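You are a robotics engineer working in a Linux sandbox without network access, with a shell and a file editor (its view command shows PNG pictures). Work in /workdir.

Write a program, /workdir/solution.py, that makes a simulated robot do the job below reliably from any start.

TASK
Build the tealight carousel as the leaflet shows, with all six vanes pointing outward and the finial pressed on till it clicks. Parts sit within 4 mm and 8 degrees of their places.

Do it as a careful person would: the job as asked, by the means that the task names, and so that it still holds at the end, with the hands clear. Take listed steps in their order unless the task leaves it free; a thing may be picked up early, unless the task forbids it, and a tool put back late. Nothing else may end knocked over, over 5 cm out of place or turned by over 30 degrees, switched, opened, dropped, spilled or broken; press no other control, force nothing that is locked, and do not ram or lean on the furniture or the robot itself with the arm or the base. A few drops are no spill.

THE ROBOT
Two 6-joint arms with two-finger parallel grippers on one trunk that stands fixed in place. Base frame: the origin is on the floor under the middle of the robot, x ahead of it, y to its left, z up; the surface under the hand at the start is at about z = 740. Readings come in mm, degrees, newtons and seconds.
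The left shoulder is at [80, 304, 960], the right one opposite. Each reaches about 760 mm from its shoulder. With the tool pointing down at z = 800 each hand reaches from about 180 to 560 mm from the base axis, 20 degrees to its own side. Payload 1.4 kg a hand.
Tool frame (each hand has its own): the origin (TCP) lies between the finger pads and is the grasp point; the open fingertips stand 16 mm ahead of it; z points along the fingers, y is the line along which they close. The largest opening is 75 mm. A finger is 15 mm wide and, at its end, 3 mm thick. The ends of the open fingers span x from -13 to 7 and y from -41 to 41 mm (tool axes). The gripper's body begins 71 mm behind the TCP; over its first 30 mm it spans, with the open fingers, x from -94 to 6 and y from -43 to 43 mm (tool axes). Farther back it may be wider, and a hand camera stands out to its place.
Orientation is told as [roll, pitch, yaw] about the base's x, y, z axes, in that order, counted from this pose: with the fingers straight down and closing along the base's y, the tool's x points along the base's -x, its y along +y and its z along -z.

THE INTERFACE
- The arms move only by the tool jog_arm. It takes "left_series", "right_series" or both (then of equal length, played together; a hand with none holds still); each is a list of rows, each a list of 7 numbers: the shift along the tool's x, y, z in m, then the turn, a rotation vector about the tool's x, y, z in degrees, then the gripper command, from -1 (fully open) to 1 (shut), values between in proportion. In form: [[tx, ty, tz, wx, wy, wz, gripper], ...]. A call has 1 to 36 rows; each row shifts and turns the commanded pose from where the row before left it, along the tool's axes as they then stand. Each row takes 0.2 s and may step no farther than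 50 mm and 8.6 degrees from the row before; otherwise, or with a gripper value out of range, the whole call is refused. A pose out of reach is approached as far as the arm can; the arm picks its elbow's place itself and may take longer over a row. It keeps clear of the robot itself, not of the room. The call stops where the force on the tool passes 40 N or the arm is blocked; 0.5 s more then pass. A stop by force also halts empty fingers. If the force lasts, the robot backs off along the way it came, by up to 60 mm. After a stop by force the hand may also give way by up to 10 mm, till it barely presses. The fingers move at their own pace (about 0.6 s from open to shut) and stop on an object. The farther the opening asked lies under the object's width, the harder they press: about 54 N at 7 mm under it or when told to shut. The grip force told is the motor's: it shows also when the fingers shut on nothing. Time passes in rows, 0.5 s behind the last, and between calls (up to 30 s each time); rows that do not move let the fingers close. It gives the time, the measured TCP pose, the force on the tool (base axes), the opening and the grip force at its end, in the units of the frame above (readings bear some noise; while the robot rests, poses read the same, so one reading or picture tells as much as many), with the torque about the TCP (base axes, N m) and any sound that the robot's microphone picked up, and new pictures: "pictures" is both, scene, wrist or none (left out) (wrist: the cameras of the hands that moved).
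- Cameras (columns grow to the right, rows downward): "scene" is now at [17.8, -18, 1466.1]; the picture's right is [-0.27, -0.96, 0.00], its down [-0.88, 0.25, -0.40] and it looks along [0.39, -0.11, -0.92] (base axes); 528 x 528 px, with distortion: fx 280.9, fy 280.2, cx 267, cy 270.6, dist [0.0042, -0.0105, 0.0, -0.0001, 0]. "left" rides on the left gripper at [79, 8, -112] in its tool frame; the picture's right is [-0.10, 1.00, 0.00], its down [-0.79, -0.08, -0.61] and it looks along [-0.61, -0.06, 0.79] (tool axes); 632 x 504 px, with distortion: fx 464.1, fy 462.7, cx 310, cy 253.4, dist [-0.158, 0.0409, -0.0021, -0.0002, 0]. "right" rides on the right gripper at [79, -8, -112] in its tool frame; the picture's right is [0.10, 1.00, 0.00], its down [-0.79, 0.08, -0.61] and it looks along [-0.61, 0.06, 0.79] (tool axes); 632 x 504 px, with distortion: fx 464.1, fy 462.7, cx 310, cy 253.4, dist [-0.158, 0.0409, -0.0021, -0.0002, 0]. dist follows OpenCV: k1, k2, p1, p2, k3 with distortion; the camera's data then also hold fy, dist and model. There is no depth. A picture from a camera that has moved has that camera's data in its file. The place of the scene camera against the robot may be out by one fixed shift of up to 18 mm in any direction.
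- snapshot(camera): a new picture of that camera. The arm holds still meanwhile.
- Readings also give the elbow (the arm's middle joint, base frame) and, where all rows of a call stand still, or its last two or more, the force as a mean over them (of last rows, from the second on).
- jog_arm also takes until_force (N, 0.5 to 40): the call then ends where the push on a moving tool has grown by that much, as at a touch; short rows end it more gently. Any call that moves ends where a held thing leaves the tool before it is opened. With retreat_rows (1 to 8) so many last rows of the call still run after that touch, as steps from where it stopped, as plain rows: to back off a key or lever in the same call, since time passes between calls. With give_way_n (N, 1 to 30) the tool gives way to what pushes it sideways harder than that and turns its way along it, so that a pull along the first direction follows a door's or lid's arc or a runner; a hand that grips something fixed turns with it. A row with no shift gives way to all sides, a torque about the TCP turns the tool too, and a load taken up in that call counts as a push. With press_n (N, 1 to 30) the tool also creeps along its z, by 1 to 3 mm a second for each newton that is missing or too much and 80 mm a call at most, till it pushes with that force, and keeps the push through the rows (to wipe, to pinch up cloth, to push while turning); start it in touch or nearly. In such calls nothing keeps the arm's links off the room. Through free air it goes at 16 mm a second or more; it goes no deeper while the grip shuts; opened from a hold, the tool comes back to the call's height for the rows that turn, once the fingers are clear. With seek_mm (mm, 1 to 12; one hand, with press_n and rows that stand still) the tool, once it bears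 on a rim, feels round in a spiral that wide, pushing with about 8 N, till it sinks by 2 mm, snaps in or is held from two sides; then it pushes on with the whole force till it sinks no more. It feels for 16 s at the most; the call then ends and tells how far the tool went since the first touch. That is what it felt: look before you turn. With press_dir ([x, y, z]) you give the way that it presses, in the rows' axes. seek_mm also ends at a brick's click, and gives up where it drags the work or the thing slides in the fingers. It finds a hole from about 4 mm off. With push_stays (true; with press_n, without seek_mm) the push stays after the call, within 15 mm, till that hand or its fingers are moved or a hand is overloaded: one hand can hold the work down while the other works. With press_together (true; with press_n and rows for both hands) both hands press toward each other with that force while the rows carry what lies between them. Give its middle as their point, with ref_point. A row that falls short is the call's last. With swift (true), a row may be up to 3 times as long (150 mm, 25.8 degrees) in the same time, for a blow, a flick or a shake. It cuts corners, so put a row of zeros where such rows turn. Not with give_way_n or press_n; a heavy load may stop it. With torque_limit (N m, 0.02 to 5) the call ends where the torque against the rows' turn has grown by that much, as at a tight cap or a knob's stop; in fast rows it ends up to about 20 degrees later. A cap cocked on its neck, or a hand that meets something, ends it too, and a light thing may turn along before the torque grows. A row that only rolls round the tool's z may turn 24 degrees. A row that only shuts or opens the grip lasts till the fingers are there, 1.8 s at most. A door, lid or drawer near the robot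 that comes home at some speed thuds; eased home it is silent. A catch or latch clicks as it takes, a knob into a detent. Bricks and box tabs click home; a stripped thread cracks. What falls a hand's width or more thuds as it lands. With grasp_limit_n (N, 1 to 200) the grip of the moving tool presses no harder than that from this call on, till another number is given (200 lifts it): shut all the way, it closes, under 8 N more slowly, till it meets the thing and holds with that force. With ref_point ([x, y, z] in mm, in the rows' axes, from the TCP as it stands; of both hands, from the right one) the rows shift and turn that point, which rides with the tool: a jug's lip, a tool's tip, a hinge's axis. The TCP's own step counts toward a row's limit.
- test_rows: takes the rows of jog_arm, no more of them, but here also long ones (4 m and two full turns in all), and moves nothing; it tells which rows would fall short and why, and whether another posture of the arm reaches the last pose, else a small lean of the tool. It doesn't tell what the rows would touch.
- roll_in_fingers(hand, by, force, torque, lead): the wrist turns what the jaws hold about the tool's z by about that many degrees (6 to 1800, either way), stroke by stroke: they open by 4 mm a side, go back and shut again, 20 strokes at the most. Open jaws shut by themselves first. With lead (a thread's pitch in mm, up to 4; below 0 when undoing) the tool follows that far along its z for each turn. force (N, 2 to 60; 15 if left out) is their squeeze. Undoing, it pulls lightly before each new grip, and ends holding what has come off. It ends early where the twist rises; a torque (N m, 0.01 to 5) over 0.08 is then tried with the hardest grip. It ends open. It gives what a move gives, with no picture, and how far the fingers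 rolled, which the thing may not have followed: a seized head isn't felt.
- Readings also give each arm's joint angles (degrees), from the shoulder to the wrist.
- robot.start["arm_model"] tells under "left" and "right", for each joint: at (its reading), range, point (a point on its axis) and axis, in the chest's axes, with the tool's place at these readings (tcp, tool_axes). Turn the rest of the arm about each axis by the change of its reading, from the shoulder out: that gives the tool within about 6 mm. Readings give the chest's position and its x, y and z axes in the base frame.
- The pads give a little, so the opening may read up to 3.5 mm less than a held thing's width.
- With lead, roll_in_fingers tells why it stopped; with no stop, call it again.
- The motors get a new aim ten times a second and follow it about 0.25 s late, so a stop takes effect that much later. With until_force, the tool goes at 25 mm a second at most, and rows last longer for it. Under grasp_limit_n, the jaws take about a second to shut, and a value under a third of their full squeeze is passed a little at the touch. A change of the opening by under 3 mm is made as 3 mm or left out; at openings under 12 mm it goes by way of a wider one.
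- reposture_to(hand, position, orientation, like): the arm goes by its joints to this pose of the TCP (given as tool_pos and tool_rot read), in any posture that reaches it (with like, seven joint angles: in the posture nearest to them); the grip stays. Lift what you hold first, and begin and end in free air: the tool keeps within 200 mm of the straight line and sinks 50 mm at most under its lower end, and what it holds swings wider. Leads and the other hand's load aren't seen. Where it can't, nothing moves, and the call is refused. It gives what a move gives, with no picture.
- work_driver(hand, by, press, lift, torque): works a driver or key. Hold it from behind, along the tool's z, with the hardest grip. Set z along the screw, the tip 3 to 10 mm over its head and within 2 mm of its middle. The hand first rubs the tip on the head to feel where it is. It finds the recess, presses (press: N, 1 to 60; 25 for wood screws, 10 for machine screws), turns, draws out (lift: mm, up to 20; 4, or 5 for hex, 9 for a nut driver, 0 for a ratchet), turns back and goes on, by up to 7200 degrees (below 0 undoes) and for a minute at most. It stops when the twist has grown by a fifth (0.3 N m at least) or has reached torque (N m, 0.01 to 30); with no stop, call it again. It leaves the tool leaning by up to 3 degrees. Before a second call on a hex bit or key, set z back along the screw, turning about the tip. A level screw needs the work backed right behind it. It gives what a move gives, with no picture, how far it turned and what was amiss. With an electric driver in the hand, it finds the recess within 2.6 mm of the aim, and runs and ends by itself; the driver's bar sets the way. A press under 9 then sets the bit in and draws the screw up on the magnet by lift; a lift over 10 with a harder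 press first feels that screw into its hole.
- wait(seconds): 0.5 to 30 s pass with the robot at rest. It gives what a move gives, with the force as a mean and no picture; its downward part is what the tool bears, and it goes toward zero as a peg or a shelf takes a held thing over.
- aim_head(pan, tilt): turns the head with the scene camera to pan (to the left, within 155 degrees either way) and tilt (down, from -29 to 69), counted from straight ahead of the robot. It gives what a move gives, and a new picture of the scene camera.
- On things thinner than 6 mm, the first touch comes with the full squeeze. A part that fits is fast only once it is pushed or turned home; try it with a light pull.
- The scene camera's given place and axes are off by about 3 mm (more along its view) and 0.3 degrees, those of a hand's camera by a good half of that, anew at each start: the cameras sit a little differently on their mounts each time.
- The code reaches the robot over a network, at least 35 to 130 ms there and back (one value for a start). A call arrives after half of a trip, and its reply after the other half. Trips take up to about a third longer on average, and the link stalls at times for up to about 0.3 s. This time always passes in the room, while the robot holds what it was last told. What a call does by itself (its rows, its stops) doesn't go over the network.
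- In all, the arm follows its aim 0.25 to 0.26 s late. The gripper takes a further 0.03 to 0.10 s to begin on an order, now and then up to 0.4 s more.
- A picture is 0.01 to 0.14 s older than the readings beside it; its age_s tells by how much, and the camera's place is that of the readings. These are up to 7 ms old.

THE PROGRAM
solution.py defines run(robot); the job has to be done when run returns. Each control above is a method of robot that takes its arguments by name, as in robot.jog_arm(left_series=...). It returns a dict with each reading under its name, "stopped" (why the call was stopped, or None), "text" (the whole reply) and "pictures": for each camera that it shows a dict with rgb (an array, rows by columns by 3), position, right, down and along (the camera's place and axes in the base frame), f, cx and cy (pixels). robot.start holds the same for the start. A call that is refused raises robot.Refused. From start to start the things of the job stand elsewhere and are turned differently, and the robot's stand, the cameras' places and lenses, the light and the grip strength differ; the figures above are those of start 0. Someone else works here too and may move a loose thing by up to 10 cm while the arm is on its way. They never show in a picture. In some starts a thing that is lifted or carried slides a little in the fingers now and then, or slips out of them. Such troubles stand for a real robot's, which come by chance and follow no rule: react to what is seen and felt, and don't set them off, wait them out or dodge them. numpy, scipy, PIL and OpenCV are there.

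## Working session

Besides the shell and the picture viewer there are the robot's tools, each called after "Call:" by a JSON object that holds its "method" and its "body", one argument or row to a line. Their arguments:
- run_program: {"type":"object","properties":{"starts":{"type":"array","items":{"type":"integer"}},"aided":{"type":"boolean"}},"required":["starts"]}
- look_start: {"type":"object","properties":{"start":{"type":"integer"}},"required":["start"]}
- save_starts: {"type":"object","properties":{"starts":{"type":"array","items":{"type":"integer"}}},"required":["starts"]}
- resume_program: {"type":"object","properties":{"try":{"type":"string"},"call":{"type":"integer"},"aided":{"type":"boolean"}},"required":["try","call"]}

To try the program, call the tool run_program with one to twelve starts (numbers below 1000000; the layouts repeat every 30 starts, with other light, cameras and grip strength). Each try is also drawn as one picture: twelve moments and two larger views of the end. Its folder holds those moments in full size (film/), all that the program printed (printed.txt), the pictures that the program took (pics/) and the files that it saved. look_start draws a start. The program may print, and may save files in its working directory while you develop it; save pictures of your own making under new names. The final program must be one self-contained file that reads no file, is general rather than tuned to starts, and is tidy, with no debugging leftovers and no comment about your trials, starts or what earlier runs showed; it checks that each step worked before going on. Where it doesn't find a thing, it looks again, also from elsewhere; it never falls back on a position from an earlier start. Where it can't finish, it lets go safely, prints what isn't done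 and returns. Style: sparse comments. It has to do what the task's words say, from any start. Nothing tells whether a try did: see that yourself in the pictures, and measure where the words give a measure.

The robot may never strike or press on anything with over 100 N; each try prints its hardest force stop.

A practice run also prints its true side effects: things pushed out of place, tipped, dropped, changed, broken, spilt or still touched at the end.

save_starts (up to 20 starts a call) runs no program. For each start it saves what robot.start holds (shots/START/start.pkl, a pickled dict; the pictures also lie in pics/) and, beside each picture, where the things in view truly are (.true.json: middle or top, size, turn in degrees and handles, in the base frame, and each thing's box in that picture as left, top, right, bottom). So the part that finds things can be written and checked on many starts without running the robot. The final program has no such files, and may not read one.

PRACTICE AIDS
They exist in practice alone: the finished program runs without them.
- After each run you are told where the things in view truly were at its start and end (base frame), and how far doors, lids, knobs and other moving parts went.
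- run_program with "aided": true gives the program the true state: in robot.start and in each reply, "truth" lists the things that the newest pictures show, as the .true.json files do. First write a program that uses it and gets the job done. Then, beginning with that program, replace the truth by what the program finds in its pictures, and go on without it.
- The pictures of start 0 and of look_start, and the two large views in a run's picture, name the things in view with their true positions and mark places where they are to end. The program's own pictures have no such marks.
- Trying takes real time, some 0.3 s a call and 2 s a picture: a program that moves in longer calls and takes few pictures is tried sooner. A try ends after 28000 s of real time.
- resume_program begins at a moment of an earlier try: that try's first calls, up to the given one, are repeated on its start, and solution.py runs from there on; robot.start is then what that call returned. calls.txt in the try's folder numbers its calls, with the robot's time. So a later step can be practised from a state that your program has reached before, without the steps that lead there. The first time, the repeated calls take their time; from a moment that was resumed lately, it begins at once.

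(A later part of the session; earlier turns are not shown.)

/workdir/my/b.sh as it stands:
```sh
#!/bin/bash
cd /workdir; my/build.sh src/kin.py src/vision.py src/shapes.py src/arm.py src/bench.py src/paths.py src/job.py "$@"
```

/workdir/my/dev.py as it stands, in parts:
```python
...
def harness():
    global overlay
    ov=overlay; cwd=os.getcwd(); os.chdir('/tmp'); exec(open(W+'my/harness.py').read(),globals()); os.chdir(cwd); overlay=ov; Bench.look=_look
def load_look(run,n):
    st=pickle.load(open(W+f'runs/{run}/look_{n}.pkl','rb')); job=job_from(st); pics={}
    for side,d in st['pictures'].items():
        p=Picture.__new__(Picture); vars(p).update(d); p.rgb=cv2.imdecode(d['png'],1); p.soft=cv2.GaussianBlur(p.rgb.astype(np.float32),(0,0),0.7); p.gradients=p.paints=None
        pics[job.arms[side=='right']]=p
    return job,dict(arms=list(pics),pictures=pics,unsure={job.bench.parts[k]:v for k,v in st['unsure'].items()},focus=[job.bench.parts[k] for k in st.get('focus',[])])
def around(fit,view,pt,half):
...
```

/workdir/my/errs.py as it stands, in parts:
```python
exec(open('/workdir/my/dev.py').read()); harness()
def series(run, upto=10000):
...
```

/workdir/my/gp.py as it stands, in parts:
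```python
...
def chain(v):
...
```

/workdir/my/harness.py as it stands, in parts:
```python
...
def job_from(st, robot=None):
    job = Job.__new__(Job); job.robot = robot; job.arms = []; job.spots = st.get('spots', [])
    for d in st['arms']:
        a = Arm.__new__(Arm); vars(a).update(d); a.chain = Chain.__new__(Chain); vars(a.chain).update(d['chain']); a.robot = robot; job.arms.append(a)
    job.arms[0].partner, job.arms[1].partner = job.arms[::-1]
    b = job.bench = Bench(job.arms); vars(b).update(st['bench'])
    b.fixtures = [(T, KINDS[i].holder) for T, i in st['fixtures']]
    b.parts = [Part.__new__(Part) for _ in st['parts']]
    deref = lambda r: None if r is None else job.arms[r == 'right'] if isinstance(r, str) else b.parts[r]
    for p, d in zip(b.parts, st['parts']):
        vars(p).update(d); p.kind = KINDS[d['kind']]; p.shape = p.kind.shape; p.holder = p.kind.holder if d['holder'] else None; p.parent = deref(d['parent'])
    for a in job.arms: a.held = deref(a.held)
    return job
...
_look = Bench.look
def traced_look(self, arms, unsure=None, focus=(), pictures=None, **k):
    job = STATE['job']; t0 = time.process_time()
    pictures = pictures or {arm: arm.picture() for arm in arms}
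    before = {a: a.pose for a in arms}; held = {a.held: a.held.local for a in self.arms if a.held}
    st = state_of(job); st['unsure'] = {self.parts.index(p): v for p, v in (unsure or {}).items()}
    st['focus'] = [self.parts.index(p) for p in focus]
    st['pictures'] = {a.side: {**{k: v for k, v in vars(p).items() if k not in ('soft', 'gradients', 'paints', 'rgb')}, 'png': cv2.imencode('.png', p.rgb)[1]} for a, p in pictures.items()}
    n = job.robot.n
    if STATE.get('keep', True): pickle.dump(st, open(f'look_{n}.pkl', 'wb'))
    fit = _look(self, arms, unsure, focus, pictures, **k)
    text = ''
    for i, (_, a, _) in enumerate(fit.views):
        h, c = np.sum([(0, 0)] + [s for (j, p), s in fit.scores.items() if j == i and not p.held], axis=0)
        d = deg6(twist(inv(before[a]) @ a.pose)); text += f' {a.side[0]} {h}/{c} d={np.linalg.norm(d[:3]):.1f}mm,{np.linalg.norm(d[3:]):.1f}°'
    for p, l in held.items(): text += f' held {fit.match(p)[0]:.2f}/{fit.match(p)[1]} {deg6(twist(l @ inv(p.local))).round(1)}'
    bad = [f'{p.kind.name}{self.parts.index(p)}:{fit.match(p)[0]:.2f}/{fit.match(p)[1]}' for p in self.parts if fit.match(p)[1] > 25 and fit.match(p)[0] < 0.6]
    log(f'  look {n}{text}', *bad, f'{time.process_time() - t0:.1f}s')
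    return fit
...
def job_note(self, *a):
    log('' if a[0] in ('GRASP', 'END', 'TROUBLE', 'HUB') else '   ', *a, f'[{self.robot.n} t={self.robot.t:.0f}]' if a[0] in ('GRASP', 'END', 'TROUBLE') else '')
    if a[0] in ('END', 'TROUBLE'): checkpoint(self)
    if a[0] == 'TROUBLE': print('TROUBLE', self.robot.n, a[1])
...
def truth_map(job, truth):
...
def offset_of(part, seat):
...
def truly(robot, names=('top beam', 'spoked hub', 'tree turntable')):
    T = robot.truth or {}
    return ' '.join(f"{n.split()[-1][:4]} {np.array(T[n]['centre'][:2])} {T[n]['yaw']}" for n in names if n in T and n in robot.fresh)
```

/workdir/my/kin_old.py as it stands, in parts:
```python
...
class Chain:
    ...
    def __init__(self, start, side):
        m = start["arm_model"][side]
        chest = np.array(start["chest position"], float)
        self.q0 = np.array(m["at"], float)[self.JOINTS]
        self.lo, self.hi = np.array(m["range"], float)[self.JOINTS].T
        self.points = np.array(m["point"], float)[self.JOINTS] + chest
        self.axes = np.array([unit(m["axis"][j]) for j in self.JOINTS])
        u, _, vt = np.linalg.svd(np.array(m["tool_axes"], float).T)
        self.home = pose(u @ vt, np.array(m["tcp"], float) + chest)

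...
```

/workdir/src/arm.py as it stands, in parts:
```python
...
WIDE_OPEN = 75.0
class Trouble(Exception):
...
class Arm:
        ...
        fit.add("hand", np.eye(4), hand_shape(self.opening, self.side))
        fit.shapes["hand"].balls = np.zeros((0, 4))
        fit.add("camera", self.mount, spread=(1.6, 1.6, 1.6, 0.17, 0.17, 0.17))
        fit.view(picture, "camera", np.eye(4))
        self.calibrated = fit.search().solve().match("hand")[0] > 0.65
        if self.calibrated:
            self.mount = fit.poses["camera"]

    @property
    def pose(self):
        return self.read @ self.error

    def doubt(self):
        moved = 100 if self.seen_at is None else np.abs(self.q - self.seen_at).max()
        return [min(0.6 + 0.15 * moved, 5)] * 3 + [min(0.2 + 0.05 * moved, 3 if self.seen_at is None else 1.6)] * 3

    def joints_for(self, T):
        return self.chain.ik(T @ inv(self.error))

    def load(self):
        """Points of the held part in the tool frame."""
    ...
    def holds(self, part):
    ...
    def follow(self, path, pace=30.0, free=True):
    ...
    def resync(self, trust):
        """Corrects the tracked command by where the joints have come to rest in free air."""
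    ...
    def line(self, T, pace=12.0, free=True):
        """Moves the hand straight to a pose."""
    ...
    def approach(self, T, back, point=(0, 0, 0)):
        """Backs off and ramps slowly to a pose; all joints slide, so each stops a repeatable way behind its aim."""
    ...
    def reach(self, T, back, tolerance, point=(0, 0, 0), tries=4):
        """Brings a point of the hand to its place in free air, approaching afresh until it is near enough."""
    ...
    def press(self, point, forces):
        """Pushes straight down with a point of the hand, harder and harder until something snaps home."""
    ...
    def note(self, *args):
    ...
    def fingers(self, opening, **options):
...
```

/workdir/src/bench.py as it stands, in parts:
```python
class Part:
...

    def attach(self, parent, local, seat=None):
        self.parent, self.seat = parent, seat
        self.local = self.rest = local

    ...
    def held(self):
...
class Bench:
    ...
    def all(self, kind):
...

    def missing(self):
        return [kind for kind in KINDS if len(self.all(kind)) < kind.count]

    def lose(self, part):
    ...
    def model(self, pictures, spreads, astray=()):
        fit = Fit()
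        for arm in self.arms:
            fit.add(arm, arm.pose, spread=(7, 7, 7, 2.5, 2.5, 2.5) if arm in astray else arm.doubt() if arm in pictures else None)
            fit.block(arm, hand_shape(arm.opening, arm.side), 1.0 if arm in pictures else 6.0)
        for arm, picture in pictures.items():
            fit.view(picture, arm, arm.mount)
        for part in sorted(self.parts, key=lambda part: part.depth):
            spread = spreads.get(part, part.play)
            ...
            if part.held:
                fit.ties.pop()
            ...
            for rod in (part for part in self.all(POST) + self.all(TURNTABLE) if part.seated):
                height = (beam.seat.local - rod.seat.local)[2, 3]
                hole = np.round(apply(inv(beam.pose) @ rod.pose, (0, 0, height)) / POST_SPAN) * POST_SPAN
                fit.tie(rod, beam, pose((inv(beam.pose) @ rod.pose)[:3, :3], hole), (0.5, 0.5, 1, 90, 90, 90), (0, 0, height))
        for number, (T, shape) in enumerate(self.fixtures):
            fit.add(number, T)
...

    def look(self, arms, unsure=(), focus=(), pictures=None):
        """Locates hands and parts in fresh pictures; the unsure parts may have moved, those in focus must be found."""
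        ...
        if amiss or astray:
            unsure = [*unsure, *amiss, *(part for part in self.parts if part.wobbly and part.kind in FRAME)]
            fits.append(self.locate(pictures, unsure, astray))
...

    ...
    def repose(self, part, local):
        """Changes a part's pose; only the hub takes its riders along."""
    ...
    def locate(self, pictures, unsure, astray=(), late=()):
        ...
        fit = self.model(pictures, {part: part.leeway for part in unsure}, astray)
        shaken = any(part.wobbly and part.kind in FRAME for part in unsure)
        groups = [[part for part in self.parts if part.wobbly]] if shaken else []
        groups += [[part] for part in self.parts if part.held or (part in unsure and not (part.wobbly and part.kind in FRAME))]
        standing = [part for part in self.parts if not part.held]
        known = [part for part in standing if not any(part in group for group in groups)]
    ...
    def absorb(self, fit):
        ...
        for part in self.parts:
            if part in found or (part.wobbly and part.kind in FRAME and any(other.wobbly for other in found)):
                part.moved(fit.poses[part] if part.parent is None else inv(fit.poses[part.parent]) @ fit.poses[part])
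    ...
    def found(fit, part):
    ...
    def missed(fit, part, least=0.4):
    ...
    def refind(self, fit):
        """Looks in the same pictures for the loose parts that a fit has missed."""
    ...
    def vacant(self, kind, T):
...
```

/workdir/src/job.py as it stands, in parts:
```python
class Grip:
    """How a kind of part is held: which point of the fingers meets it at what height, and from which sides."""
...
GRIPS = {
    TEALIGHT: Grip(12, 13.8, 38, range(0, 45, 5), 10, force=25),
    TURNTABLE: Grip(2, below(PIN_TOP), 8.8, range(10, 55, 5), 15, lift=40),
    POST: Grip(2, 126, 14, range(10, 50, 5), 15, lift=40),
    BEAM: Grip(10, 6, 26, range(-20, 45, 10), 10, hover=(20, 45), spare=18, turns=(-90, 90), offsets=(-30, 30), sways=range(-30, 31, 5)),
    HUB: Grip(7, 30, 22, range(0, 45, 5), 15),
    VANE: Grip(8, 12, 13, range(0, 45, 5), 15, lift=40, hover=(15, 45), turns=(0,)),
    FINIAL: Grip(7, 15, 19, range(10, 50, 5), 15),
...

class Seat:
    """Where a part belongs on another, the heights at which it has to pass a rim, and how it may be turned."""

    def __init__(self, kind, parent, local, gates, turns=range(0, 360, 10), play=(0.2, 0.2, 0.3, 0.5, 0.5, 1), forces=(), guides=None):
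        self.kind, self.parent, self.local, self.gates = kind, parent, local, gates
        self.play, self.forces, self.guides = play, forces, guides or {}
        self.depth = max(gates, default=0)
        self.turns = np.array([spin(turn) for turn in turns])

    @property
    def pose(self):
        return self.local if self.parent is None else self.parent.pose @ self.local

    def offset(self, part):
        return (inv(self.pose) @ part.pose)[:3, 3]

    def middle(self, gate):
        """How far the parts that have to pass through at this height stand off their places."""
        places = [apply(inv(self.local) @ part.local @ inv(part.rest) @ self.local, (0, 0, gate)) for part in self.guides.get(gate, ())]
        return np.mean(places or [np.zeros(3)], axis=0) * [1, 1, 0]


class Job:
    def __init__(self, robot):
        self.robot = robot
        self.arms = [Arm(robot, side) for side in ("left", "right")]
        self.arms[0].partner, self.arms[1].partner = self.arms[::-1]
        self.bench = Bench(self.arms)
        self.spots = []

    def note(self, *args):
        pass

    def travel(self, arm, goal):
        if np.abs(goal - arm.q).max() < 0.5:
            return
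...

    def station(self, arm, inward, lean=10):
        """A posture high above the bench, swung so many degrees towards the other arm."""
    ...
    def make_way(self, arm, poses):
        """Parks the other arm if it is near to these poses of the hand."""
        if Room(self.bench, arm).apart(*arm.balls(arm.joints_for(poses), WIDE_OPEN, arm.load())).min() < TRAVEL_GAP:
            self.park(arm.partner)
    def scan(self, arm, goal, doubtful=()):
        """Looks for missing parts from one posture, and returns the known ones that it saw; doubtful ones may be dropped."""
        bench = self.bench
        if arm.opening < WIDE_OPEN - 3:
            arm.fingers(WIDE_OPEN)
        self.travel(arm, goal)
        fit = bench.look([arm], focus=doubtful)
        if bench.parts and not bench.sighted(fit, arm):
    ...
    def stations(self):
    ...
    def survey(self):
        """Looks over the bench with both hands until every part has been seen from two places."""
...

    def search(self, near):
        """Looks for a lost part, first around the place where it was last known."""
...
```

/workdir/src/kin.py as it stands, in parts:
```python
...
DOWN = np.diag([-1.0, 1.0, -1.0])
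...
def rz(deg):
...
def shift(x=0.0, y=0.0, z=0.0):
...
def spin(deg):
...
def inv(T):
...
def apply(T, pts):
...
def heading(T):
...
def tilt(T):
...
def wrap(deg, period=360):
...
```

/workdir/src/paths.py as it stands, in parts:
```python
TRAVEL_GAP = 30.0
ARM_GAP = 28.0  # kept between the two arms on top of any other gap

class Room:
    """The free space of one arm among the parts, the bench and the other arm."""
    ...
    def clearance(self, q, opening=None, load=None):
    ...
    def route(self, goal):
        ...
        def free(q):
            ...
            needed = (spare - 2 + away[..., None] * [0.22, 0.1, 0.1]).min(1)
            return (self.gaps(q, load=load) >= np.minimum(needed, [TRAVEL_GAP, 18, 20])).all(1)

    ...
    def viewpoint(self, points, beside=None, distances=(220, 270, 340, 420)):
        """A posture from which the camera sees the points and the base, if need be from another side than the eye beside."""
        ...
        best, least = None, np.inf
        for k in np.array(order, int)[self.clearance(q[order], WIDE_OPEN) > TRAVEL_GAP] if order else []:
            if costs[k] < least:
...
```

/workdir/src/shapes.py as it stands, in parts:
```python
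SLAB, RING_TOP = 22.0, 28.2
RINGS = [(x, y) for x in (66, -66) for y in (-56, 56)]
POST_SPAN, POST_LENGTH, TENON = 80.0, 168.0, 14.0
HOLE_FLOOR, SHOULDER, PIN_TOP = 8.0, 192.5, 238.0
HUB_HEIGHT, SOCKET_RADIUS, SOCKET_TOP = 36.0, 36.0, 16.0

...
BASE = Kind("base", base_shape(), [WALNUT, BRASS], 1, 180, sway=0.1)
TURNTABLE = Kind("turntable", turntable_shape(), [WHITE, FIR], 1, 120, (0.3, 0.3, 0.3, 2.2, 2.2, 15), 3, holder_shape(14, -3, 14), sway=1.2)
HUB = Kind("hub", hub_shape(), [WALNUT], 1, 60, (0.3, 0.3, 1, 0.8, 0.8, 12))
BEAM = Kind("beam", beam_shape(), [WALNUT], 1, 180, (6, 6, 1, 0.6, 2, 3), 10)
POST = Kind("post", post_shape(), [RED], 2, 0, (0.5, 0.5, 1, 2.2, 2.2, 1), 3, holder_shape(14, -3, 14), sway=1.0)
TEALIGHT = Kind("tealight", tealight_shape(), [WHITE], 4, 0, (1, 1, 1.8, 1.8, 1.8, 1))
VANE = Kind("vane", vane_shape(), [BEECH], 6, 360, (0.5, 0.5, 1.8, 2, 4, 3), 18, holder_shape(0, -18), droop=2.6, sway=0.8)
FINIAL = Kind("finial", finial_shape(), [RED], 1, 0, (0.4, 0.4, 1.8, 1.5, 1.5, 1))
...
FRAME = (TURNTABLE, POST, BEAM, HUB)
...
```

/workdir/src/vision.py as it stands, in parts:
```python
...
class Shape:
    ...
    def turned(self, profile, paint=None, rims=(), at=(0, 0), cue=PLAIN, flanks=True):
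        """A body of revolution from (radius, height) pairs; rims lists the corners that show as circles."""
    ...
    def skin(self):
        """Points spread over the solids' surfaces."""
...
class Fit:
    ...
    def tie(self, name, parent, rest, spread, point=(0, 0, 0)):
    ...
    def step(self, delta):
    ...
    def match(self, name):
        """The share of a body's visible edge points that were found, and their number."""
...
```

```bash
cd /workdir; python3 - <<'E'
def sub(path, a, b, n=1):
    s=open(path).read(); assert s.count(a)>=1, (path,a); open(path,'w').write(s.replace(a,b) if n==0 else s.replace(a,b,n))
P='src/paths.py'
sub(P,'TRAVEL_GAP = 30.0\nARM_GAP = 28.0  # kept between the two arms on top of any other gap','TRAVEL_GAPS = np.array([30, 18, 14])  # to the parts, the room and the other arm\nARM_GAP = 38.0  # kept between the two arms on top of any other gap')
sub(P,'np.minimum(needed, [TRAVEL_GAP, 18, 20])','np.minimum(needed, TRAVEL_GAPS)')
sub(P,'[self.clearance(q[order], WIDE_OPEN) > TRAVEL_GAP]','[(self.gaps(q[order], WIDE_OPEN) > TRAVEL_GAPS + 5).all(1)]')
J='src/job.py'
s=open(J).read()
s=s.replace("VANE: Grip(8, 12, 13,","VANE: Grip(10, 13, 13,")
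a=s.index('class Seat:'); b=s.index('class Job:')
s=s[:a]+'''class Seat:
    """Where a part belongs on another, the heights at which it has to pass a rim, and how it may be turned."""

    def __init__(self, kind, parent, local, gates, turns=range(0, 360, 10), guides=None, swing=None):
        """Guides are the rods that make up the rim at each height; swing is the heading to leave the hub at."""
        self.kind, self.parent, self.local, self.gates = kind, parent, local, gates
        self.guides, self.swing = guides or {}, swing
        self.depth = max(gates, default=0)
        self.turns = np.array([spin(turn) for turn in turns])

    @property
    def pose(self):
        return self.local if self.parent is None else self.parent.pose @ self.local

    def offset(self, part):
        return (inv(self.pose) @ part.pose)[:3, 3]

    def middle(self, gate):
        """Where the part has to be to pass a rim."""
        rods = [apply(inv(self.pose) @ rod.pose, (0, 0, BEAM_HEIGHT + gate)) for rod in self.guides.get(gate, ())]
        return np.r_[np.mean(rods or [np.zeros(3)], axis=0)[:2], gate]

    def rims(self):
        """Points that a camera should see while the part goes in."""
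        centres = [(*self.offset(rod)[:2], gate) for gate, rods in self.guides.items() for rod in rods]
        centres = centres or [(0, 0, self.depth + self.kind.skin[:, 2].min())]
        return apply(self.pose, [rz(a) @ [14, 0, z] + at for at in centres for a in range(0, 360, 45) for z in (2, 12)])

    def swung(self, share=1.0):
        """The motion that turns the hub to its heading."""
        hub = self.parent.pose
        return hub @ spin(share * wrap(self.swing - heading(hub))) @ inv(hub)


'''+s[b:]
s=s.replace("        self.spots = []\n","        self.spots = []\n        self.attempt, self.random = 0, np.random.default_rng(0)\n")
s=s.replace("arm.load())).min() < TRAVEL_GAP:","arm.load())).min() < 20:")
a=s.index('    def search(self, near)')
s=s[:a]+'''    def glance(self, arm, goal):
        try:
            self.scan(arm, goal)
        except Trouble:
            arm.resync(0)

    def search(self, near):
        """Looks for a lost part, first around the place where it was last known."""
        bench = self.bench
        ring = np.array([rz(a) @ [70, 0, 0] + [near[0], near[1], bench.height + 30] for a in range(0, 360, 45)])
        free = sorted((arm for arm in self.arms if not arm.held), key=lambda arm: np.linalg.norm(arm.pose[:3, 3] - near))
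        eye = None
        for arm in free * 2:
            goal = Room(bench, arm).viewpoint(ring, eye, (340, 420)) if bench.missing() else None
            if goal is not None:
                self.glance(arm, goal)
                eye = arm.eye
        for arm, goal in self.stations():
            if arm in free and bench.missing():
                self.glance(arm, goal)
        if bench.missing():
            raise Trouble("not found again: " + ", ".join(kind.name for kind in bench.missing()))

    def review(self, parts):
        """Looks at the parts from other sides until each has been found, and returns those that haven't."""
        bench, eye = self.bench, None
        for arm in [arm for arm in self.arms if not arm.held] * 2:
            points = np.vstack([apply(part.pose, part.kind.sparse[::6]) for part in parts])
            goal = Room(bench, arm).viewpoint(points, arm.eye if eye is None else eye, (270, 340, 420))
            if goal is not None:
                self.visit(arm, goal)
                fit, eye = bench.look([arm], parts), arm.eye
                parts = [part for part in parts if not bench.found(fit, part)]
            if not parts:
                break
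        return parts

    def ease(self, arm, poses):
        """The cost of each series of hand poses for the arm's joints; infinite where one is out of reach."""
        q = arm.joints_for(poses).reshape(*poses.shape[:-2], 6)
        margin = arm.chain.margin(q).min(0)
        strain = np.maximum(20 - margin, 0) + 0.7 * np.maximum(58 - q[..., 2].min(0), 0)
        return np.where(margin > 4, strain + 0.12 * (np.abs(q[0, ..., 5]) + np.abs(q[0, ..., 4] - 90)), np.inf)

    def clear(self, room, poses, opening):
        q = room.arm.joints_for(poses[:3])
        return room.clearance(np.vstack([q, (q[0] + q[1:]) / 2]), opening).min()

    def placings(self, seat, grasps):
        """For each turn in the seat and each grasp: the hand's pose when seated, hovering, drawn back and swung round."""
        seated = (seat.pose @ seat.turns)[:, None] @ grasps
        poses = [seated, shift(z=seat.depth + 24) @ seated, seated @ shift(z=-40)]
        return np.array(poses if seat.swing is None else poses + [seat.swung() @ T for T in poses[::2]])

    def choose_grasp(self, part, seat, at=None):
        """The cost, arm and grasp that suit both the part's place and its seat best, or None."""
        grip, options = GRIPS[part.kind], []
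        grasps = (part.pose if at is None else at) @ grip.poses
        picks = np.array([grasps, shift(z=grip.lift) @ grasps, grip.before(grasps)])
        for arm in self.arms:
            costs = self.ease(arm, picks) + grip.costs + 3 * max(self.attempt - 1, 0) * self.random.random(len(grasps))
            usable = np.nonzero(np.isfinite(costs))[0]
            if len(usable):
                places = self.placings(seat, grip.poses[usable])
                totals = self.ease(arm, places) + costs[usable]
                room = Room(self.bench, arm, [part], alone=True)
                options += [(totals[t, k], room, usable[k], places[:, t, k]) for t, k in zip(*np.nonzero(np.isfinite(totals)))]
        best, gaps, tried = None, {}, 0
        for cost, room, k, places in sorted(options, key=lambda option: option[0]):
            if tried > 250 or (best and best[0] < cost):
                break
            if (room, k) not in gaps:
                gaps[room, k] = self.clear(room, picks[:, k], grip.opening)
            if gaps[room, k] > 0:
                tried += 1
                gap = min(gaps[room, k], self.clear(room, places, grip.width + 12))
                if gap > 0 and (best is None or cost + 2 * max(6 - gap, 0) < best[0]):
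                    best = cost + 2 * max(6 - gap, 0), room.arm, grip.poses[k]
        return best

    def choose_turn(self, arm, seat):
        places = self.placings(seat, inv(arm.held.local)[None])[:, :, 0]
        costs, room = self.ease(arm, places), Room(self.bench, arm, alone=True)
        for k in np.nonzero(np.isfinite(costs))[0]:
            costs[k] += 3 * max(8 - self.clear(room, places[:, k], arm.opening + 12), 0)
        if np.isfinite(costs.min()):
            return seat.turns[np.argmin(costs)]
        margins = arm.chain.margin(arm.joints_for(places[0]))
        if margins.max() < 0:
            raise Trouble(f"the {seat.kind.name}'s seat is out of reach")
        return seat.turns[np.argmax(margins)]

    def fetch(self, seat):
        """Takes up a part for the seat, if need be by way of a free spot that both hands reach."""
        loose = sorted((part for part in self.bench.all(seat.kind) if not part.seated), key=lambda part: part.pose[0, 3])
        for part in loose:
            choice = self.choose_grasp(part, seat)
            if choice:
                return self.lift(self.grab(part, *choice[1:]))
        part, options = loose[0], []
        for spot in self.spots if seat.kind.holder is None else []:
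            halt = Seat(seat.kind, None, shift(*spot, self.bench.height), [])
            if self.bench.vacant(seat.kind, halt.pose):
                first, second = self.choose_grasp(part, halt), self.choose_grasp(part, seat, halt.pose)
                if first and second:
                    options.append((first[0] + second[0], first, halt))
        if not options:
            raise Trouble(f"the {seat.kind.name} can't be reached")
        _, choice, halt = min(options, key=lambda option: option[0])
        self.place(self.lift(self.grab(part, *choice[1:])), halt)
        return self.fetch(seat)

    def check(self, arm, part):
        """Looks at a part that is about to be gripped."""
        fit = self.bench.look([arm], focus=[part])
        self.bench.refind(fit)
        if part.loose and part in self.bench.parts and self.bench.missed(fit, part):
            self.bench.lose(part)
        if part not in self.bench.parts or self.bench.missed(fit, part):
            raise Trouble(f"the {part.kind.name} is not where it was")

    def grab(self, part, arm, grasp):
        grip = GRIPS[part.kind]
        self.note('GRASP', part.kind.name, arm.side, tilt(grasp @ pose(DOWN)), heading(part.pose @ grasp @ pose(DOWN)))
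        arm.fingers(grip.opening)
        self.make_way(arm, np.array([part.pose @ grasp, shift(z=grip.lift) @ part.pose @ grasp, grip.before(part.pose @ grasp)]))
        self.travel(arm, arm.joints_for(grip.before(part.pose @ grasp)))
        self.check(arm, part)
        arm.line(grip.before(part.pose @ grasp, 0.4))
        self.check(arm, part)
        for _ in range(4):
            arm.reach(part.pose @ grasp, grip.before(part.pose @ grasp, 0.35), 1.6)
            self.check(arm, part)
            miss = (arm.pose - part.pose @ grasp)[:3, 3]
            if np.linalg.norm(miss) < 3 and miss[2] > -2:
                break
        else:
            raise Trouble(f"the hand doesn't get to the {part.kind.name}")
        local, place = inv(arm.pose) @ part.pose, part.pose
        arm.fingers(0, grasp_limit_n=grip.force)
        self.note('opening', arm.opening, miss)
        if not arm.holds(part) or arm.opening > grip.width + 5:
            raise Trouble(f"the fingers missed the {part.kind.name}")
        if part.holder:
            self.bench.fixtures.append((place, part.holder))
            part.holder = None
        elif part.loose and part.kind in (TEALIGHT, HUB):
            self.spots.append(place[:2, 3])
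        local[1, 3] -= apply(local, grasp[:3, 3])[1]
        arm.held = part
        part.attach(arm, local)
        return arm

    def lift(self, arm):
        arm.line(shift(z=GRIPS[arm.held.kind].lift) @ arm.pose, pace=6)
        self.bench.look([arm], [arm.held])
        return arm

    def watch(self, arm, points, poses):
        """Brings the other hand's camera to where it sees the points from the side, clear of these hand poses."""
        other = arm.partner
        goal = Room(self.bench, other, ahead=arm.joints_for(poses)).viewpoint(points, arm.eye)
        if goal is None:
            return [arm]
        if np.abs(goal - other.q).max() > 3:
            self.visit(other, goal)
        return [arm, other]

    def hand_at(self, arm, seat, turn, offset):
        return seat.pose @ shift(*offset) @ turn @ inv(arm.held.local)

    def inspect(self, eyes, seat, touched=False):
        fit = self.bench.look(eyes, self.bench.frame_parts() if touched else (), [seat.parent] if seat.parent else [])
        if seat.parent and self.bench.missed(fit, seat.parent):
            self.doubted = [seat.parent]
            raise Trouble(f"the {seat.parent.kind.name} is not where it was")

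    def place(self, arm, seat):
        part = arm.held
        turn = self.choose_turn(arm, seat)
        poses = self.placings(seat, inv(part.local)[None])[:, np.argmax((seat.turns == turn).all((1, 2))), 0]
        self.make_way(arm, poses)
        self.travel(arm, arm.joints_for(shift(z=4) @ poses[1]))
        eyes = self.watch(arm, seat.rims(), poses)
        self.inspect(eyes, seat)
        self.note('hover', offset_of(part, seat), len(eyes))
        self.insert(arm, seat, turn, eyes)
        if part.kind is FINIAL and not arm.press(part.local[:3, 3], range(8, 37, 4)):
            raise Trouble("the finial doesn't click")
        return self.let_go(arm, seat, turn, eyes)

    def insert(self, arm, seat, turn, eyes):
        """Taps the part lightly on each rim, correcting by sight, until it has slipped past; then lowers it home."""
        part, taps = arm.held, 0

        def hand(offset):
            return self.hand_at(arm, seat, turn, offset)

        while True:
            height = seat.offset(part)[2]
            ahead = [gate for gate in seat.gates if height > gate - 1.6]
            if not ahead:
                break
            if taps > 8 + len(seat.gates):
                raise Trouble(f"the {part.kind.name} doesn't go in")
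            gate = ahead[0]
            room = min([23] + [passed - gate - 7 for passed in seat.gates if passed > gate])
            if gate < seat.depth and height > gate + room:
                self.sink(arm, seat, turn, seat.middle(gate) + [0, 0, room - 4])
                self.inspect(eyes, seat, True)
            arm.reach(hand(seat.middle(gate) + [0, 0, 6]), hand(seat.middle(gate) + [0, 0, room]), 1.3, part.local[:3, 3], 3)
            self.inspect(eyes, seat, height < gate + 3 or gate < seat.depth)
            self.note('poised', gate, offset_of(part, seat), seat.middle(gate))
            aim = seat.middle(gate) + rz(137 * taps) @ [0.6 * (taps > len(seat.gates)), 0, 0]
            arm.approach(hand(aim - [0, 0, 3.5]), hand(aim + [0, 0, 14]), part.local[:3, 3])
            self.note('tap', seat.offset(part) - aim, arm.force)
            self.inspect(eyes, seat, True)
            self.note('seen', gate, offset_of(part, seat), seat.middle(gate))
            taps += 1
        for push in (1.5, 4, 7):
            self.sink(arm, seat, turn, (0, 0, 0), push)
            self.inspect(eyes, seat, True)
            self.note('sunk', offset_of(part, seat))
            if seat.offset(part)[2] < (4.5 if part.kind is FINIAL else 1.5):
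                return
        if seat.offset(part)[2] > 0.6 * min(seat.gates, default=8):
            raise Trouble(f"the {part.kind.name} doesn't go home")

    def sink(self, arm, seat, turn, goal, push=0.0):
        """Lowers the part in steps as long as it follows, aiming at last so far below the goal."""
        part = arm.held
        for _ in range(14):
            before = seat.offset(part)[2]
            arm.line(self.hand_at(arm, seat, turn, (*goal[:2], max(before - 8, goal[2]) - push)), pace=3, free=False)
            now = seat.offset(part)
            self.note('sink', now, arm.force)
            if now[2] < goal[2] + 1 or now[2] > before - 1:
                break

    def steer(self, arm, seat, eyes):
        """With a part held in the hub, turns the hub to its heading and stands the frame upright."""
        hub, base = seat.parent, self.bench.all(BASE)[0]
        for _ in range(4):
            upright = base.pose @ shift(z=HOLE_FLOOR + SHOULDER) @ spin(seat.swing - heading(base.pose))
            lean, by = (upright - hub.pose)[:3, 3] * [1, 1, 0], wrap(seat.swing - heading(hub.pose))
            self.note('STEER', lean, by, offset_of(arm.held, seat), truly(self.robot))
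            if np.linalg.norm(lean) < 2 and abs(by) < 2:
                return
            righting = pose(upright[:3, :3] @ (hub.pose @ spin(by))[:3, :3].T, hub.pose[:3, 3] + lean + [0, 0, RAISE - seat.offset(arm.held)[2]]) @ shift(*-hub.pose[:3, 3])
            shares = np.linspace(0, 1, int(abs(by) / 10) + 2)[1:]
            arm.follow(arm.joints_for(np.array([righting @ seat.swung(share) @ arm.pose for share in shares])), pace=6, free=False)
            self.bench.repose(hub, hub.local @ spin(by))
            fit = self.bench.look(eyes, self.bench.frame_parts())
            if self.bench.missed(fit, hub):
                return

    def let_go(self, arm, seat, turn, eyes):
        part, bench = arm.held, self.bench
        if seat.swing is not None:
            self.steer(arm, seat, eyes)
        arm.held = None
        part.attach(seat.parent, seat.local @ turn, seat)
        arm.fingers(arm.opening + 14)
        arm.line(arm.pose @ shift(z=-40), pace=8)
        fit = bench.look(eyes, [part, *(bench.frame_parts() if part.wobbly else ())])
        self.note('END', offset_of(part, seat), fit.match(part), truly(self.robot))
        if not bench.found(fit, part) and self.review([part]):
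            bench.lose(part)
            raise Trouble(f"the {part.kind.name} has left its seat")
        return part

    def withdraw(self):
        """Gets both hands clear of the parts after a step has gone wrong, and finds what has been lost."""
        bench = self.bench
        for arm in self.arms:
            if arm.held and not arm.holds(arm.held):
                bench.lose(arm.held)
            if not arm.held and arm.grip > 0.9:
                arm.fingers(arm.opening + 16)
            for _ in range(5):
                if Room(bench, arm, alone=True).gaps(arm.q, load=arm.load())[0, 0] > 10:
                    break
                arm.line(shift(z=25) @ arm.pose if arm.held else shift(z=10) @ arm.pose @ shift(z=-25), pace=6)
        if self.doubted:
            doubted, self.doubted = self.doubted, []
            self.review(doubted)
        if bench.missing():
            self.search(bench.lost_at)

    def persist(self, step, *args):
        """Does a step, starting it afresh whenever it goes wrong."""
        for self.attempt in range(6):
            try:
                if self.attempt:
                    self.withdraw()
                return step(*args)
            except Trouble as trouble:
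                self.note('TROUBLE', trouble)
                last = trouble
        raise last

    def fit(self, seat):
        holding = [arm for arm in self.arms if arm.held]
        return self.place(holding[0] if holding else self.fetch(seat), seat)

    def fit_vane(self, hub):
        """Sets a vane in the free socket that lies best for the right hand, and swings the next socket there."""
        base = self.bench.all(BASE)[0]
        out = hub.pose[:2, 3] - self.arms[1].chain.foot[:2]
        handy = math.degrees(math.atan2(out[1], out[0])) + 20
        taken = [round(heading(vane.local) / 60) % 6 for vane in self.bench.all(VANE) if vane.seated]
        turn = min((60 * k for k in range(6) if k not in taken), key=lambda turn: abs(wrap(heading(hub.pose) + turn + 10 - handy)))
        swing = handy - turn - 60
        if len(taken) == 5:
            swing += 24 + wrap(heading(base.pose) + 30 - swing - 24, 60)
        return self.fit(Seat(VANE, hub, spin(turn) @ shift(SOCKET_RADIUS, 0, SOCKET_TOP), [15.6], (0,), swing=swing))

    def build(self):
        """Follows the leaflet, and yields the name of each step before it begins."""
        if not self.bench.parts:
            yield "finding the parts"
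            self.survey()
        bench = self.bench
        base = bench.all(BASE)[0]

        def put(kind, parent, local, *args, **options):
            for part in bench.all(kind):
                if part.seated and np.allclose(part.seat.local, local):
                    return part
            return self.persist(self.fit, Seat(kind, parent, local, *args, **options))

        yield "tealights"
        for x, y in sorted(RINGS, key=lambda at: -apply(base.pose, (*at, 0))[0]):
            put(TEALIGHT, base, shift(x, y, SLAB), [6.2])
        yield "turntable"
        turntable = put(TURNTABLE, base, shift(z=HOLE_FLOOR), [14], (0, 120, 240))
        yield "posts"
        sides = sorted((-POST_SPAN, POST_SPAN), key=lambda y: apply(base.pose, (0, y, 0))[1])
        posts = [put(POST, base, shift(0, y, HOLE_FLOOR), [14]) for y in sides]
        yield "beam"
        guides = {PIN_TOP - BEAM_HEIGHT: [turntable], SHOULDER - BEAM_HEIGHT: [turntable], TENON: posts}
        put(BEAM, base, shift(z=HOLE_FLOOR + BEAM_HEIGHT), list(guides), (0, 180), guides)
        yield "hub"
        hub = put(HUB, turntable, shift(z=SHOULDER), [PIN_TOP - SHOULDER], range(30, 390, 60))
        yield "vanes"
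        while not all(vane.seated for vane in bench.all(VANE)):
            self.persist(self.fit_vane, hub)
        yield "finial"
        put(FINIAL, hub, shift(z=HUB_HEIGHT), [12], swing=heading(hub.pose) + wrap(heading(base.pose) + 30 - heading(hub.pose), 60))
        yield "clearing the hands"
        for arm in self.arms:
            self.persist(self.park, arm)


RAISE = 1.0
'''
s=s.replace('''        if arm.opening < WIDE_OPEN - 3:
            arm.fingers(WIDE_OPEN)
        self.travel(arm, goal)
        fit = bench.look([arm], focus=doubtful)''','''        self.visit(arm, goal)
        fit = bench.look([arm], focus=doubtful)''')
s=s.replace('''    def station(self''','''    def visit(self, arm, goal):
        """Takes an empty hand to a posture from which it is to look."""
        self.travel(arm, goal)
        if arm.opening < WIDE_OPEN - 3:
            arm.fingers(WIDE_OPEN)

    def station(self''')
s=s.replace("        self.spots = []\n","        self.spots, self.doubted = [], []\n")
open(J,'w').write(s)
sub('src/shapes.py','HUB_HEIGHT, SOCKET','BEAM_HEIGHT = POST_LENGTH - TENON\nHUB_HEIGHT, SOCKET')
sub('src/arm.py','''    def doubt(self):''','''    @property
    def eye(self):
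        return apply(self.pose, self.mount[:3, 3])

    def doubt(self):''')
sub('src/bench.py','''    def missing(self):''','''    def frame_parts(self):
        return [part for part in self.parts if part.seated and part.kind in FRAME]

    def missing(self):''')
sub('src/bench.py',"*(part for part in self.parts if part.wobbly and part.kind in FRAME)]","*self.frame_parts()]")
sub('src/bench.py','''        shaken = any(part.wobbly and part.kind in FRAME for part in unsure)
        groups = [[part for part in self.parts if part.wobbly]] if shaken else []
        groups += [[part] for part in self.parts if part.held or (part in unsure and not (part.wobbly and part.kind in FRAME))]
''','''        frame = self.frame_parts()
        groups = [[part for part in self.parts if part.wobbly]] if any(part in frame for part in unsure) else []
        groups += [[part] for part in self.parts if part.held or (part in unsure and part not in frame)]
''')
sub('src/bench.py',"(part.wobbly and part.kind in FRAME and any(","(part in self.frame_parts() and any(")
sub('src/bench.py','''                height = (beam.seat.local - rod.seat.local)[2, 3]
                hole = np.round(apply(inv(beam.pose) @ rod.pose, (0, 0, height)) / POST_SPAN) * POST_SPAN
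                fit.tie(rod, beam, pose((inv(beam.pose) @ rod.pose)[:3, :3], hole), (0.5, 0.5, 1, 90, 90, 90), (0, 0, height))
''','''                hole = inv(beam.pose) @ rod.pose @ shift(z=BEAM_HEIGHT)
                hole[:3, 3] = 0, POST_SPAN * round(hole[1, 3] / POST_SPAN), 0
                fit.tie(rod, beam, hole, (0.5, 0.5, 1, 90, 90, 90), (0, 0, BEAM_HEIGHT))
''')
E
grep -n "self.frame\b" src/*.py
```

```text
src/bench.py:74:        self.frame, self.extent = np.eye(4), np.array([(0, -900, 0), (900, 900, 0)])
src/bench.py:103:        x, y, _ = np.moveaxis(apply(inv(self.frame), points), -1, 0)
src/bench.py:111:        self.frame = spin(wrap(heading(self.all(BASE)[0].pose), 180))
src/bench.py:112:        points = np.vstack([apply(inv(self.frame) @ part.pose, part.kind.sparse) for part in self.parts])
```

```bash
cd /workdir; python3 - <<'E'
def sub(path, a, b, n=1):
    s=open(path).read(); assert s.count(a)>=1, (path,a); open(path,'w').write(s.replace(a,b) if n==0 else s.replace(a,b,n))
B='src/bench.py'; J='src/job.py'
s=open(B).read(); import re; s=re.sub(r'self\.frame\b','self.axes',s); open(B,'w').write(s)
sub(B,'''    def attach(self, parent, local, seat=None):
        self.parent, self.seat = parent, seat
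''','''    def attach(self, parent, local):
        self.parent, self.home = parent, local[:3, 3]
''')
sub(J,'seat.local @ turn, seat)','seat.local @ turn)')
sub(J,'np.allclose(part.seat.local, local)','np.allclose(part.home, local[:3, 3], atol=1)')
sub(J,'''        if np.isfinite(costs.min()):
            return seat.turns[np.argmin(costs)]
        margins = arm.chain.margin(arm.joints_for(places[0]))
        if margins.max() < 0:
            raise Trouble(f"the {seat.kind.name}'s seat is out of reach")
        return seat.turns[np.argmax(margins)]
''','''        margins = arm.chain.margin(arm.joints_for(places[0]))
        if margins.max() < 0:
            raise Trouble(f"the {seat.kind.name}'s seat is out of reach")
        best = np.argmin(costs) if np.isfinite(costs.min()) else np.argmax(margins)
        return seat.turns[best], places[:, best]
''')
sub(J,'''        turn = self.choose_turn(arm, seat)
        poses = self.placings(seat, inv(part.local)[None])[:, np.argmax((seat.turns == turn).all((1, 2))), 0]
''','''        turn, poses = self.choose_turn(arm, seat)
''')
sub(J,'''    def fit_vane(self, hub):
        """Sets a vane in the free socket that lies best for the right hand, and swings the next socket there."""
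        base = self.bench.all(BASE)[0]
        out = hub.pose[:2, 3] - self.arms[1].chain.foot[:2]
        handy = math.degrees(math.atan2(out[1], out[0])) + 20
''','''    def fit_vane(self, hub, handy):
        """Sets a vane in the free socket that lies nearest to the handy bearing, and swings the next socket there."""
        base = self.bench.all(BASE)[0]
''')
sub(J,'swing += 24 + wrap(heading(base.pose) + 30 - swing - 24, 60)','swing += 38 + wrap(heading(base.pose) + 30 - swing - 38, 60)')
sub(J,'''        hub = put(HUB, turntable, shift(z=SHOULDER), [PIN_TOP - SHOULDER], range(30, 390, 60))
''','''        x, y, _ = base.pose[:3, 3] - self.arms[1].chain.foot
        handy = math.degrees(math.atan2(y, x)) + HANDY
        hub = put(HUB, turntable, shift(z=SHOULDER), [PIN_TOP - SHOULDER], handy - heading(turntable.pose) + np.arange(0, 360, 60))
''')
sub(J,'self.fit_vane, hub)','self.fit_vane, hub, handy)')
sub(J,'RAISE = 1.0','RAISE, HANDY = 1.0, 25')
sub(J,'[0, 0, RAISE - seat.offset(arm.held)[2]]','[0, 0, RAISE - seat.offset(arm.held)[2] if seat.kind is VANE else 0]')
H='my/harness.py'
sub(H,"job.spots = st.get('spots', [])","job.spots = st.get('spots', []); job.doubted = []; job.attempt = 0; job.random = np.random.default_rng(0)")
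sub(H,"vars(b).update(st['bench'])","vars(b).update(st['bench']); b.axes = st['bench'].get('frame', b.axes) if 'axes' not in st['bench'] else b.axes")
sub(H,"        vars(p).update(d); p.kind","        vars(p).update({'home': d['rest'][:3, 3], **d}); p.kind")
sub(H,"def traced_look(self, arms, unsure=None,","def traced_look(self, arms, unsure=(),")
sub(H,"st['unsure'] = {self.parts.index(p): v for p, v in (unsure or {}).items()}","st['unsure'] = [self.parts.index(p) for p in unsure]")
sub(H,"('GRASP', 'END', 'TROUBLE', 'HUB')","('GRASP', 'END', 'TROUBLE', 'STEER')")
sub(H,"    T = robot.truth or {}\n","    T = getattr(robot, 'truth', None) or {}\n")
sub('my/dev.py',"unsure={job.bench.parts[k]:v for k,v in st['unsure'].items()}","unsure=[job.bench.parts[k] for k in st['unsure']]")
E
cat > my/sim_plan.py <<'E'
exec(open('/workdir/my/dev.py').read()); harness()
class R: pass
for s in [int(a) for a in sys.argv[1:]] or range(30):
    r=R(); r.start=pickle.load(open(W+f'shots/{s}/start.pkl','rb')); job=Job(r); b=job.bench
    truth_map(job,[t for f in glob.glob(W+f'shots/{s}/pics/*.true.json') for t in json.load(open(f))['things']])
    base=b.all(BASE)[0]; tt=b.all(TURNTABLE)[0]; hub=b.all(HUB)[0]; out=[]; t0=time.time()
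    x,y,_=base.pose[:3,3]-job.arms[1].chain.foot; sw=math.degrees(math.atan2(y,x))
    steps=[(p,Seat(TEALIGHT,base,shift(*at,SLAB),[6.2])) for p,at in zip(b.all(TEALIGHT),RINGS)]+[(tt,Seat(TURNTABLE,base,shift(0,0,8),[14],(0,120,240)))]
    steps+=[(p,Seat(POST,base,shift(0,y,8),[14])) for p,y in zip(b.all(POST),(-80,80))]+[(b.all(BEAM)[0],Seat(BEAM,base,shift(0,0,162),[84],(0,180))),(hub,Seat(HUB,tt,shift(0,0,193),[45],sw+HANDY-heading(base.pose)+np.arange(0,360,60)))]
    steps+=[(v,Seat(VANE,hub,shift(36,0,16),[15.6],(0,),swing=sw+HANDY-60)) for v in b.all(VANE)]+[(b.all(FINIAL)[0],Seat(FINIAL,hub,shift(0,0,36),[12],swing=sw+HANDY))]
    for p,seat in steps:
        if p.kind is VANE:
            if p is b.all(VANE)[0]:
                cs=[]
                for h in (10,20,30,40,50):
                    hub.local=inv(tt.pose)@base.pose@shift(0,0,201)@spin(sw+h-heading(base.pose)); c=job.choose_grasp(p,Seat(VANE,hub,shift(36,0,16),[15.6],(0,),swing=sw+h-60)); cs.append('-' if c is None else f'{c[0]:.0f}')
                out.append('['+' '.join(cs)+']')
            hub.local=inv(tt.pose)@base.pose@shift(0,0,201)@spin(sw+HANDY-heading(base.pose))
        c=job.choose_grasp(p,seat)
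        if p.kind in (BEAM,) and c: el=f'e{c[1].joints_for(p.pose@c[2])[2]:.0f}'
        out.append(p.kind.name[:1]+(':--' if c is None else f'{c[1].side[0]}{tilt(c[2]@pose(DOWN)):.0f}'+(el if p.kind is BEAM else '')))
        if p.holder: b.fixtures.append((p.pose,p.holder)); p.holder=None
        p.attach(seat.parent,seat.local@(spin(0) if p.kind is not VANE else shift(-72,0,0)@spin(180)))
    print(s,base.pose[:2,3].round().astype(int),*out,flush=True)
E
(python3 my/sim_plan.py $(seq 0 14) > /tmp/p1.txt 2>&1 &  python3 my/sim_plan.py $(seq 15 29) > /tmp/p2.txt 2>&1; wait); cat /tmp/p1.txt /tmp/p2.txt
```

```text
0 [ 479 -201] tr15 tr15 tr10 tr10 tr45 pr20 pr30 br20e69 hr30 [16 13 15 18 27] vr30 vr30 vr30 vr30 vr30 vr30 fr45
1 [ 466 -201] tr10 tr15 tr10 tr10 tr50 pr20 pr30 br22e67 hr30 [- 30 32 37 -] vr20 vr20 vr20 vr30 vr30 vr30 fr45
2 [ 460 -205] tr10 tr10 tr10 tr10 tr45 pr20 pr30 br22e67 hr30 [27 26 28 32 -] vr20 vr20 vr20 vr25 vr25 vr25 fr45
3 [ 460 -205] tr10 tr10 tr10 tr10 tr45 pr20 pr30 br22e67 hr30 [27 26 28 32 -] vr20 vr20 vr20 vr25 vr25 vr25 fr45
4 [ 464 -127] tr10 tr25 tr10 tr20 tl45 pr30 pl30 br22e81 hr35 [37 36 41 46 -] vr25 vr25 vr25 vr30 vr30 vr30 f:--
5 [ 463 -201] tr10 tr15 tr10 tr10 tr45 pr20 pr30 br22e66 hr30 [29 28 30 34 -] vr20 vr20 vr20 vr25 vr25 vr25 fr45
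6 [ 460 -205] tr10 tr10 tr10 tr10 tr45 pr20 pr30 br22e67 hr30 [27 26 28 32 -] vr20 vr20 vr20 vr25 vr25 vr25 fr45
7 [ 460 -205] tr10 tr10 tr10 tr10 tr45 pr20 pr30 br22e67 hr30 [27 26 28 32 -] vr20 vr20 vr20 vr25 vr25 vr25 fr45
8 [ 460 -205] tr10 tr10 tr10 tr10 tr45 pr20 pr30 br22e67 hr30 [27 26 28 32 -] vr20 vr20 vr20 vr25 vr25 vr25 fr45
9 [ 517 -187] tr20 tr25 tr10 tr20 tr50 pr30 pr40 br25e65 hr35 [18 15 22 24 32] vr35 vr40 vr35 vr40 vr40 vr40 f:--
10 [ 460 -205] tr10 tr10 tr10 tr10 tr45 pr20 pr30 br22e67 hr30 [27 26 28 32 -] vr20 vr20 vr20 vr25 vr25 vr25 fr45
11 [ 460 -205] tr10 tr10 tr10 tr10 tr45 pr20 pr30 br22e67 hr30 [27 26 28 32 -] vr20 vr20 vr20 vr25 vr25 vr25 fr45
12 [ 461 -165] tr10 tr15 tr10 tr15 tl50 pr25 pl35 br22e82 hr30 [- 33 36 - -] vr20 vr20 vr20 vr30 vr30 vr30 fr45
13 [ 513 -204] tr20 tr25 tr10 tr15 tr50 pr25 pr35 br25e67 hr35 [16 15 17 25 27] vr35 vr35 vr35 vr35 vr35 vr35 f:--
14 [ 473 -198] tr10 tr15 tr10 tr10 tr50 pr20 pr30 br22e60 hr30 [21 19 21 27 34] vr25 vr25 vr25 vr30 vr30 vr30 fr45
15 [ 460 -205] tr10 tr10 tr10 tr10 tr45 pr20 pr30 br22e67 hr30 [27 26 28 32 -] vr20 vr20 vr20 vr25 vr25 vr25 fr45
16 [ 471 -202] tr10 tr15 tr10 tr10 tr50 pr20 pr30 br22e62 hr30 [21 19 21 27 34] vr25 vr25 vr25 vr30 vr30 vr30 fr45
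17 [ 460 -205] tr10 tr10 tr10 tr10 tr45 pr20 pr30 br22e67 hr30 [27 26 28 32 -] vr20 vr20 vr20 vr25 vr25 vr25 fr45
18 [ 460 -205] tr10 tr10 tr10 tr10 tr45 pr20 pr30 br22e67 hr30 [27 26 28 32 -] vr20 vr20 vr20 vr25 vr25 vr25 fr45
19 [470 -43] tr20 tl25 tl20 tl10 tl35 pl40 pl20 br18e60 hl40 [- - - - -] v:-- v:-- v:-- vr40 vr40 vr40 fl45
20 [ 411 -176] tr10 tr25 tr10 tr10 tr45 pr20 pr30 br15e75 hr25 [- - - - -] v:-- v:-- v:-- vr25 vr25 vr25 fr40
21 [ 470 -196] tr10 tr15 tr10 tr10 tr45 pr20 pr30 br22e59 hr30 [20 18 19 25 33] vr25 vr25 vr30 vr30 vr30 vr30 fr45
22 [ 516 -165] tr20 tr30 tr10 tr20 tl50 pr35 pr45 br25e68 hr40 [20 19 23 26 38] vr35 vr40 vr40 vr40 vr40 vr40 f:--
23 [ 469 -198] tr10 tr15 tr10 tr10 tr50 pr20 pr30 br22e64 hr30 [24 22 24 30 37] vr25 vr25 vr25 vr30 vr30 vr30 fr45
24 [ 517 -179] tr20 tr25 tr10 tr20 t:-- pr30 pr40 br25e67 hr35 [19 16 23 25 35] vr35 vr40 vr40 vr40 vr40 vr40 f:--
25 [ 462 -210] tr10 tr15 tr10 tr10 tr45 pr20 pr30 br22e67 hr30 [28 26 29 33 -] vr20 vr20 vr20 vr25 vr25 vr25 fr45
26 [ 457 -199] tr10 tr10 tr10 tr10 tr45 pr20 pr30 br20e59 hr30 [27 25 27 31 -] vr20 vr20 vr20 vr25 vr25 vr25 fr45
27 [ 460 -205] tr10 tr10 tr10 tr10 tr45 pr20 pr30 br22e67 hr30 [27 26 28 32 -] vr20 vr20 vr20 vr25 vr25 vr25 fr45
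28 [ 467 -171] tr10 tr15 tr10 tr15 tl50 pr25 pl35 br22e78 hr30 [30 28 30 36 44] vr25 vr25 vr25 vr30 vr30 vr30 fr45
29 [ 460 -205] tr10 tr10 tr10 tr10 tr45 pr20 pr30 br22e67 hr30 [27 26 28 32 -] vr20 vr20 vr20 vr25 vr25 vr25 fr45
```

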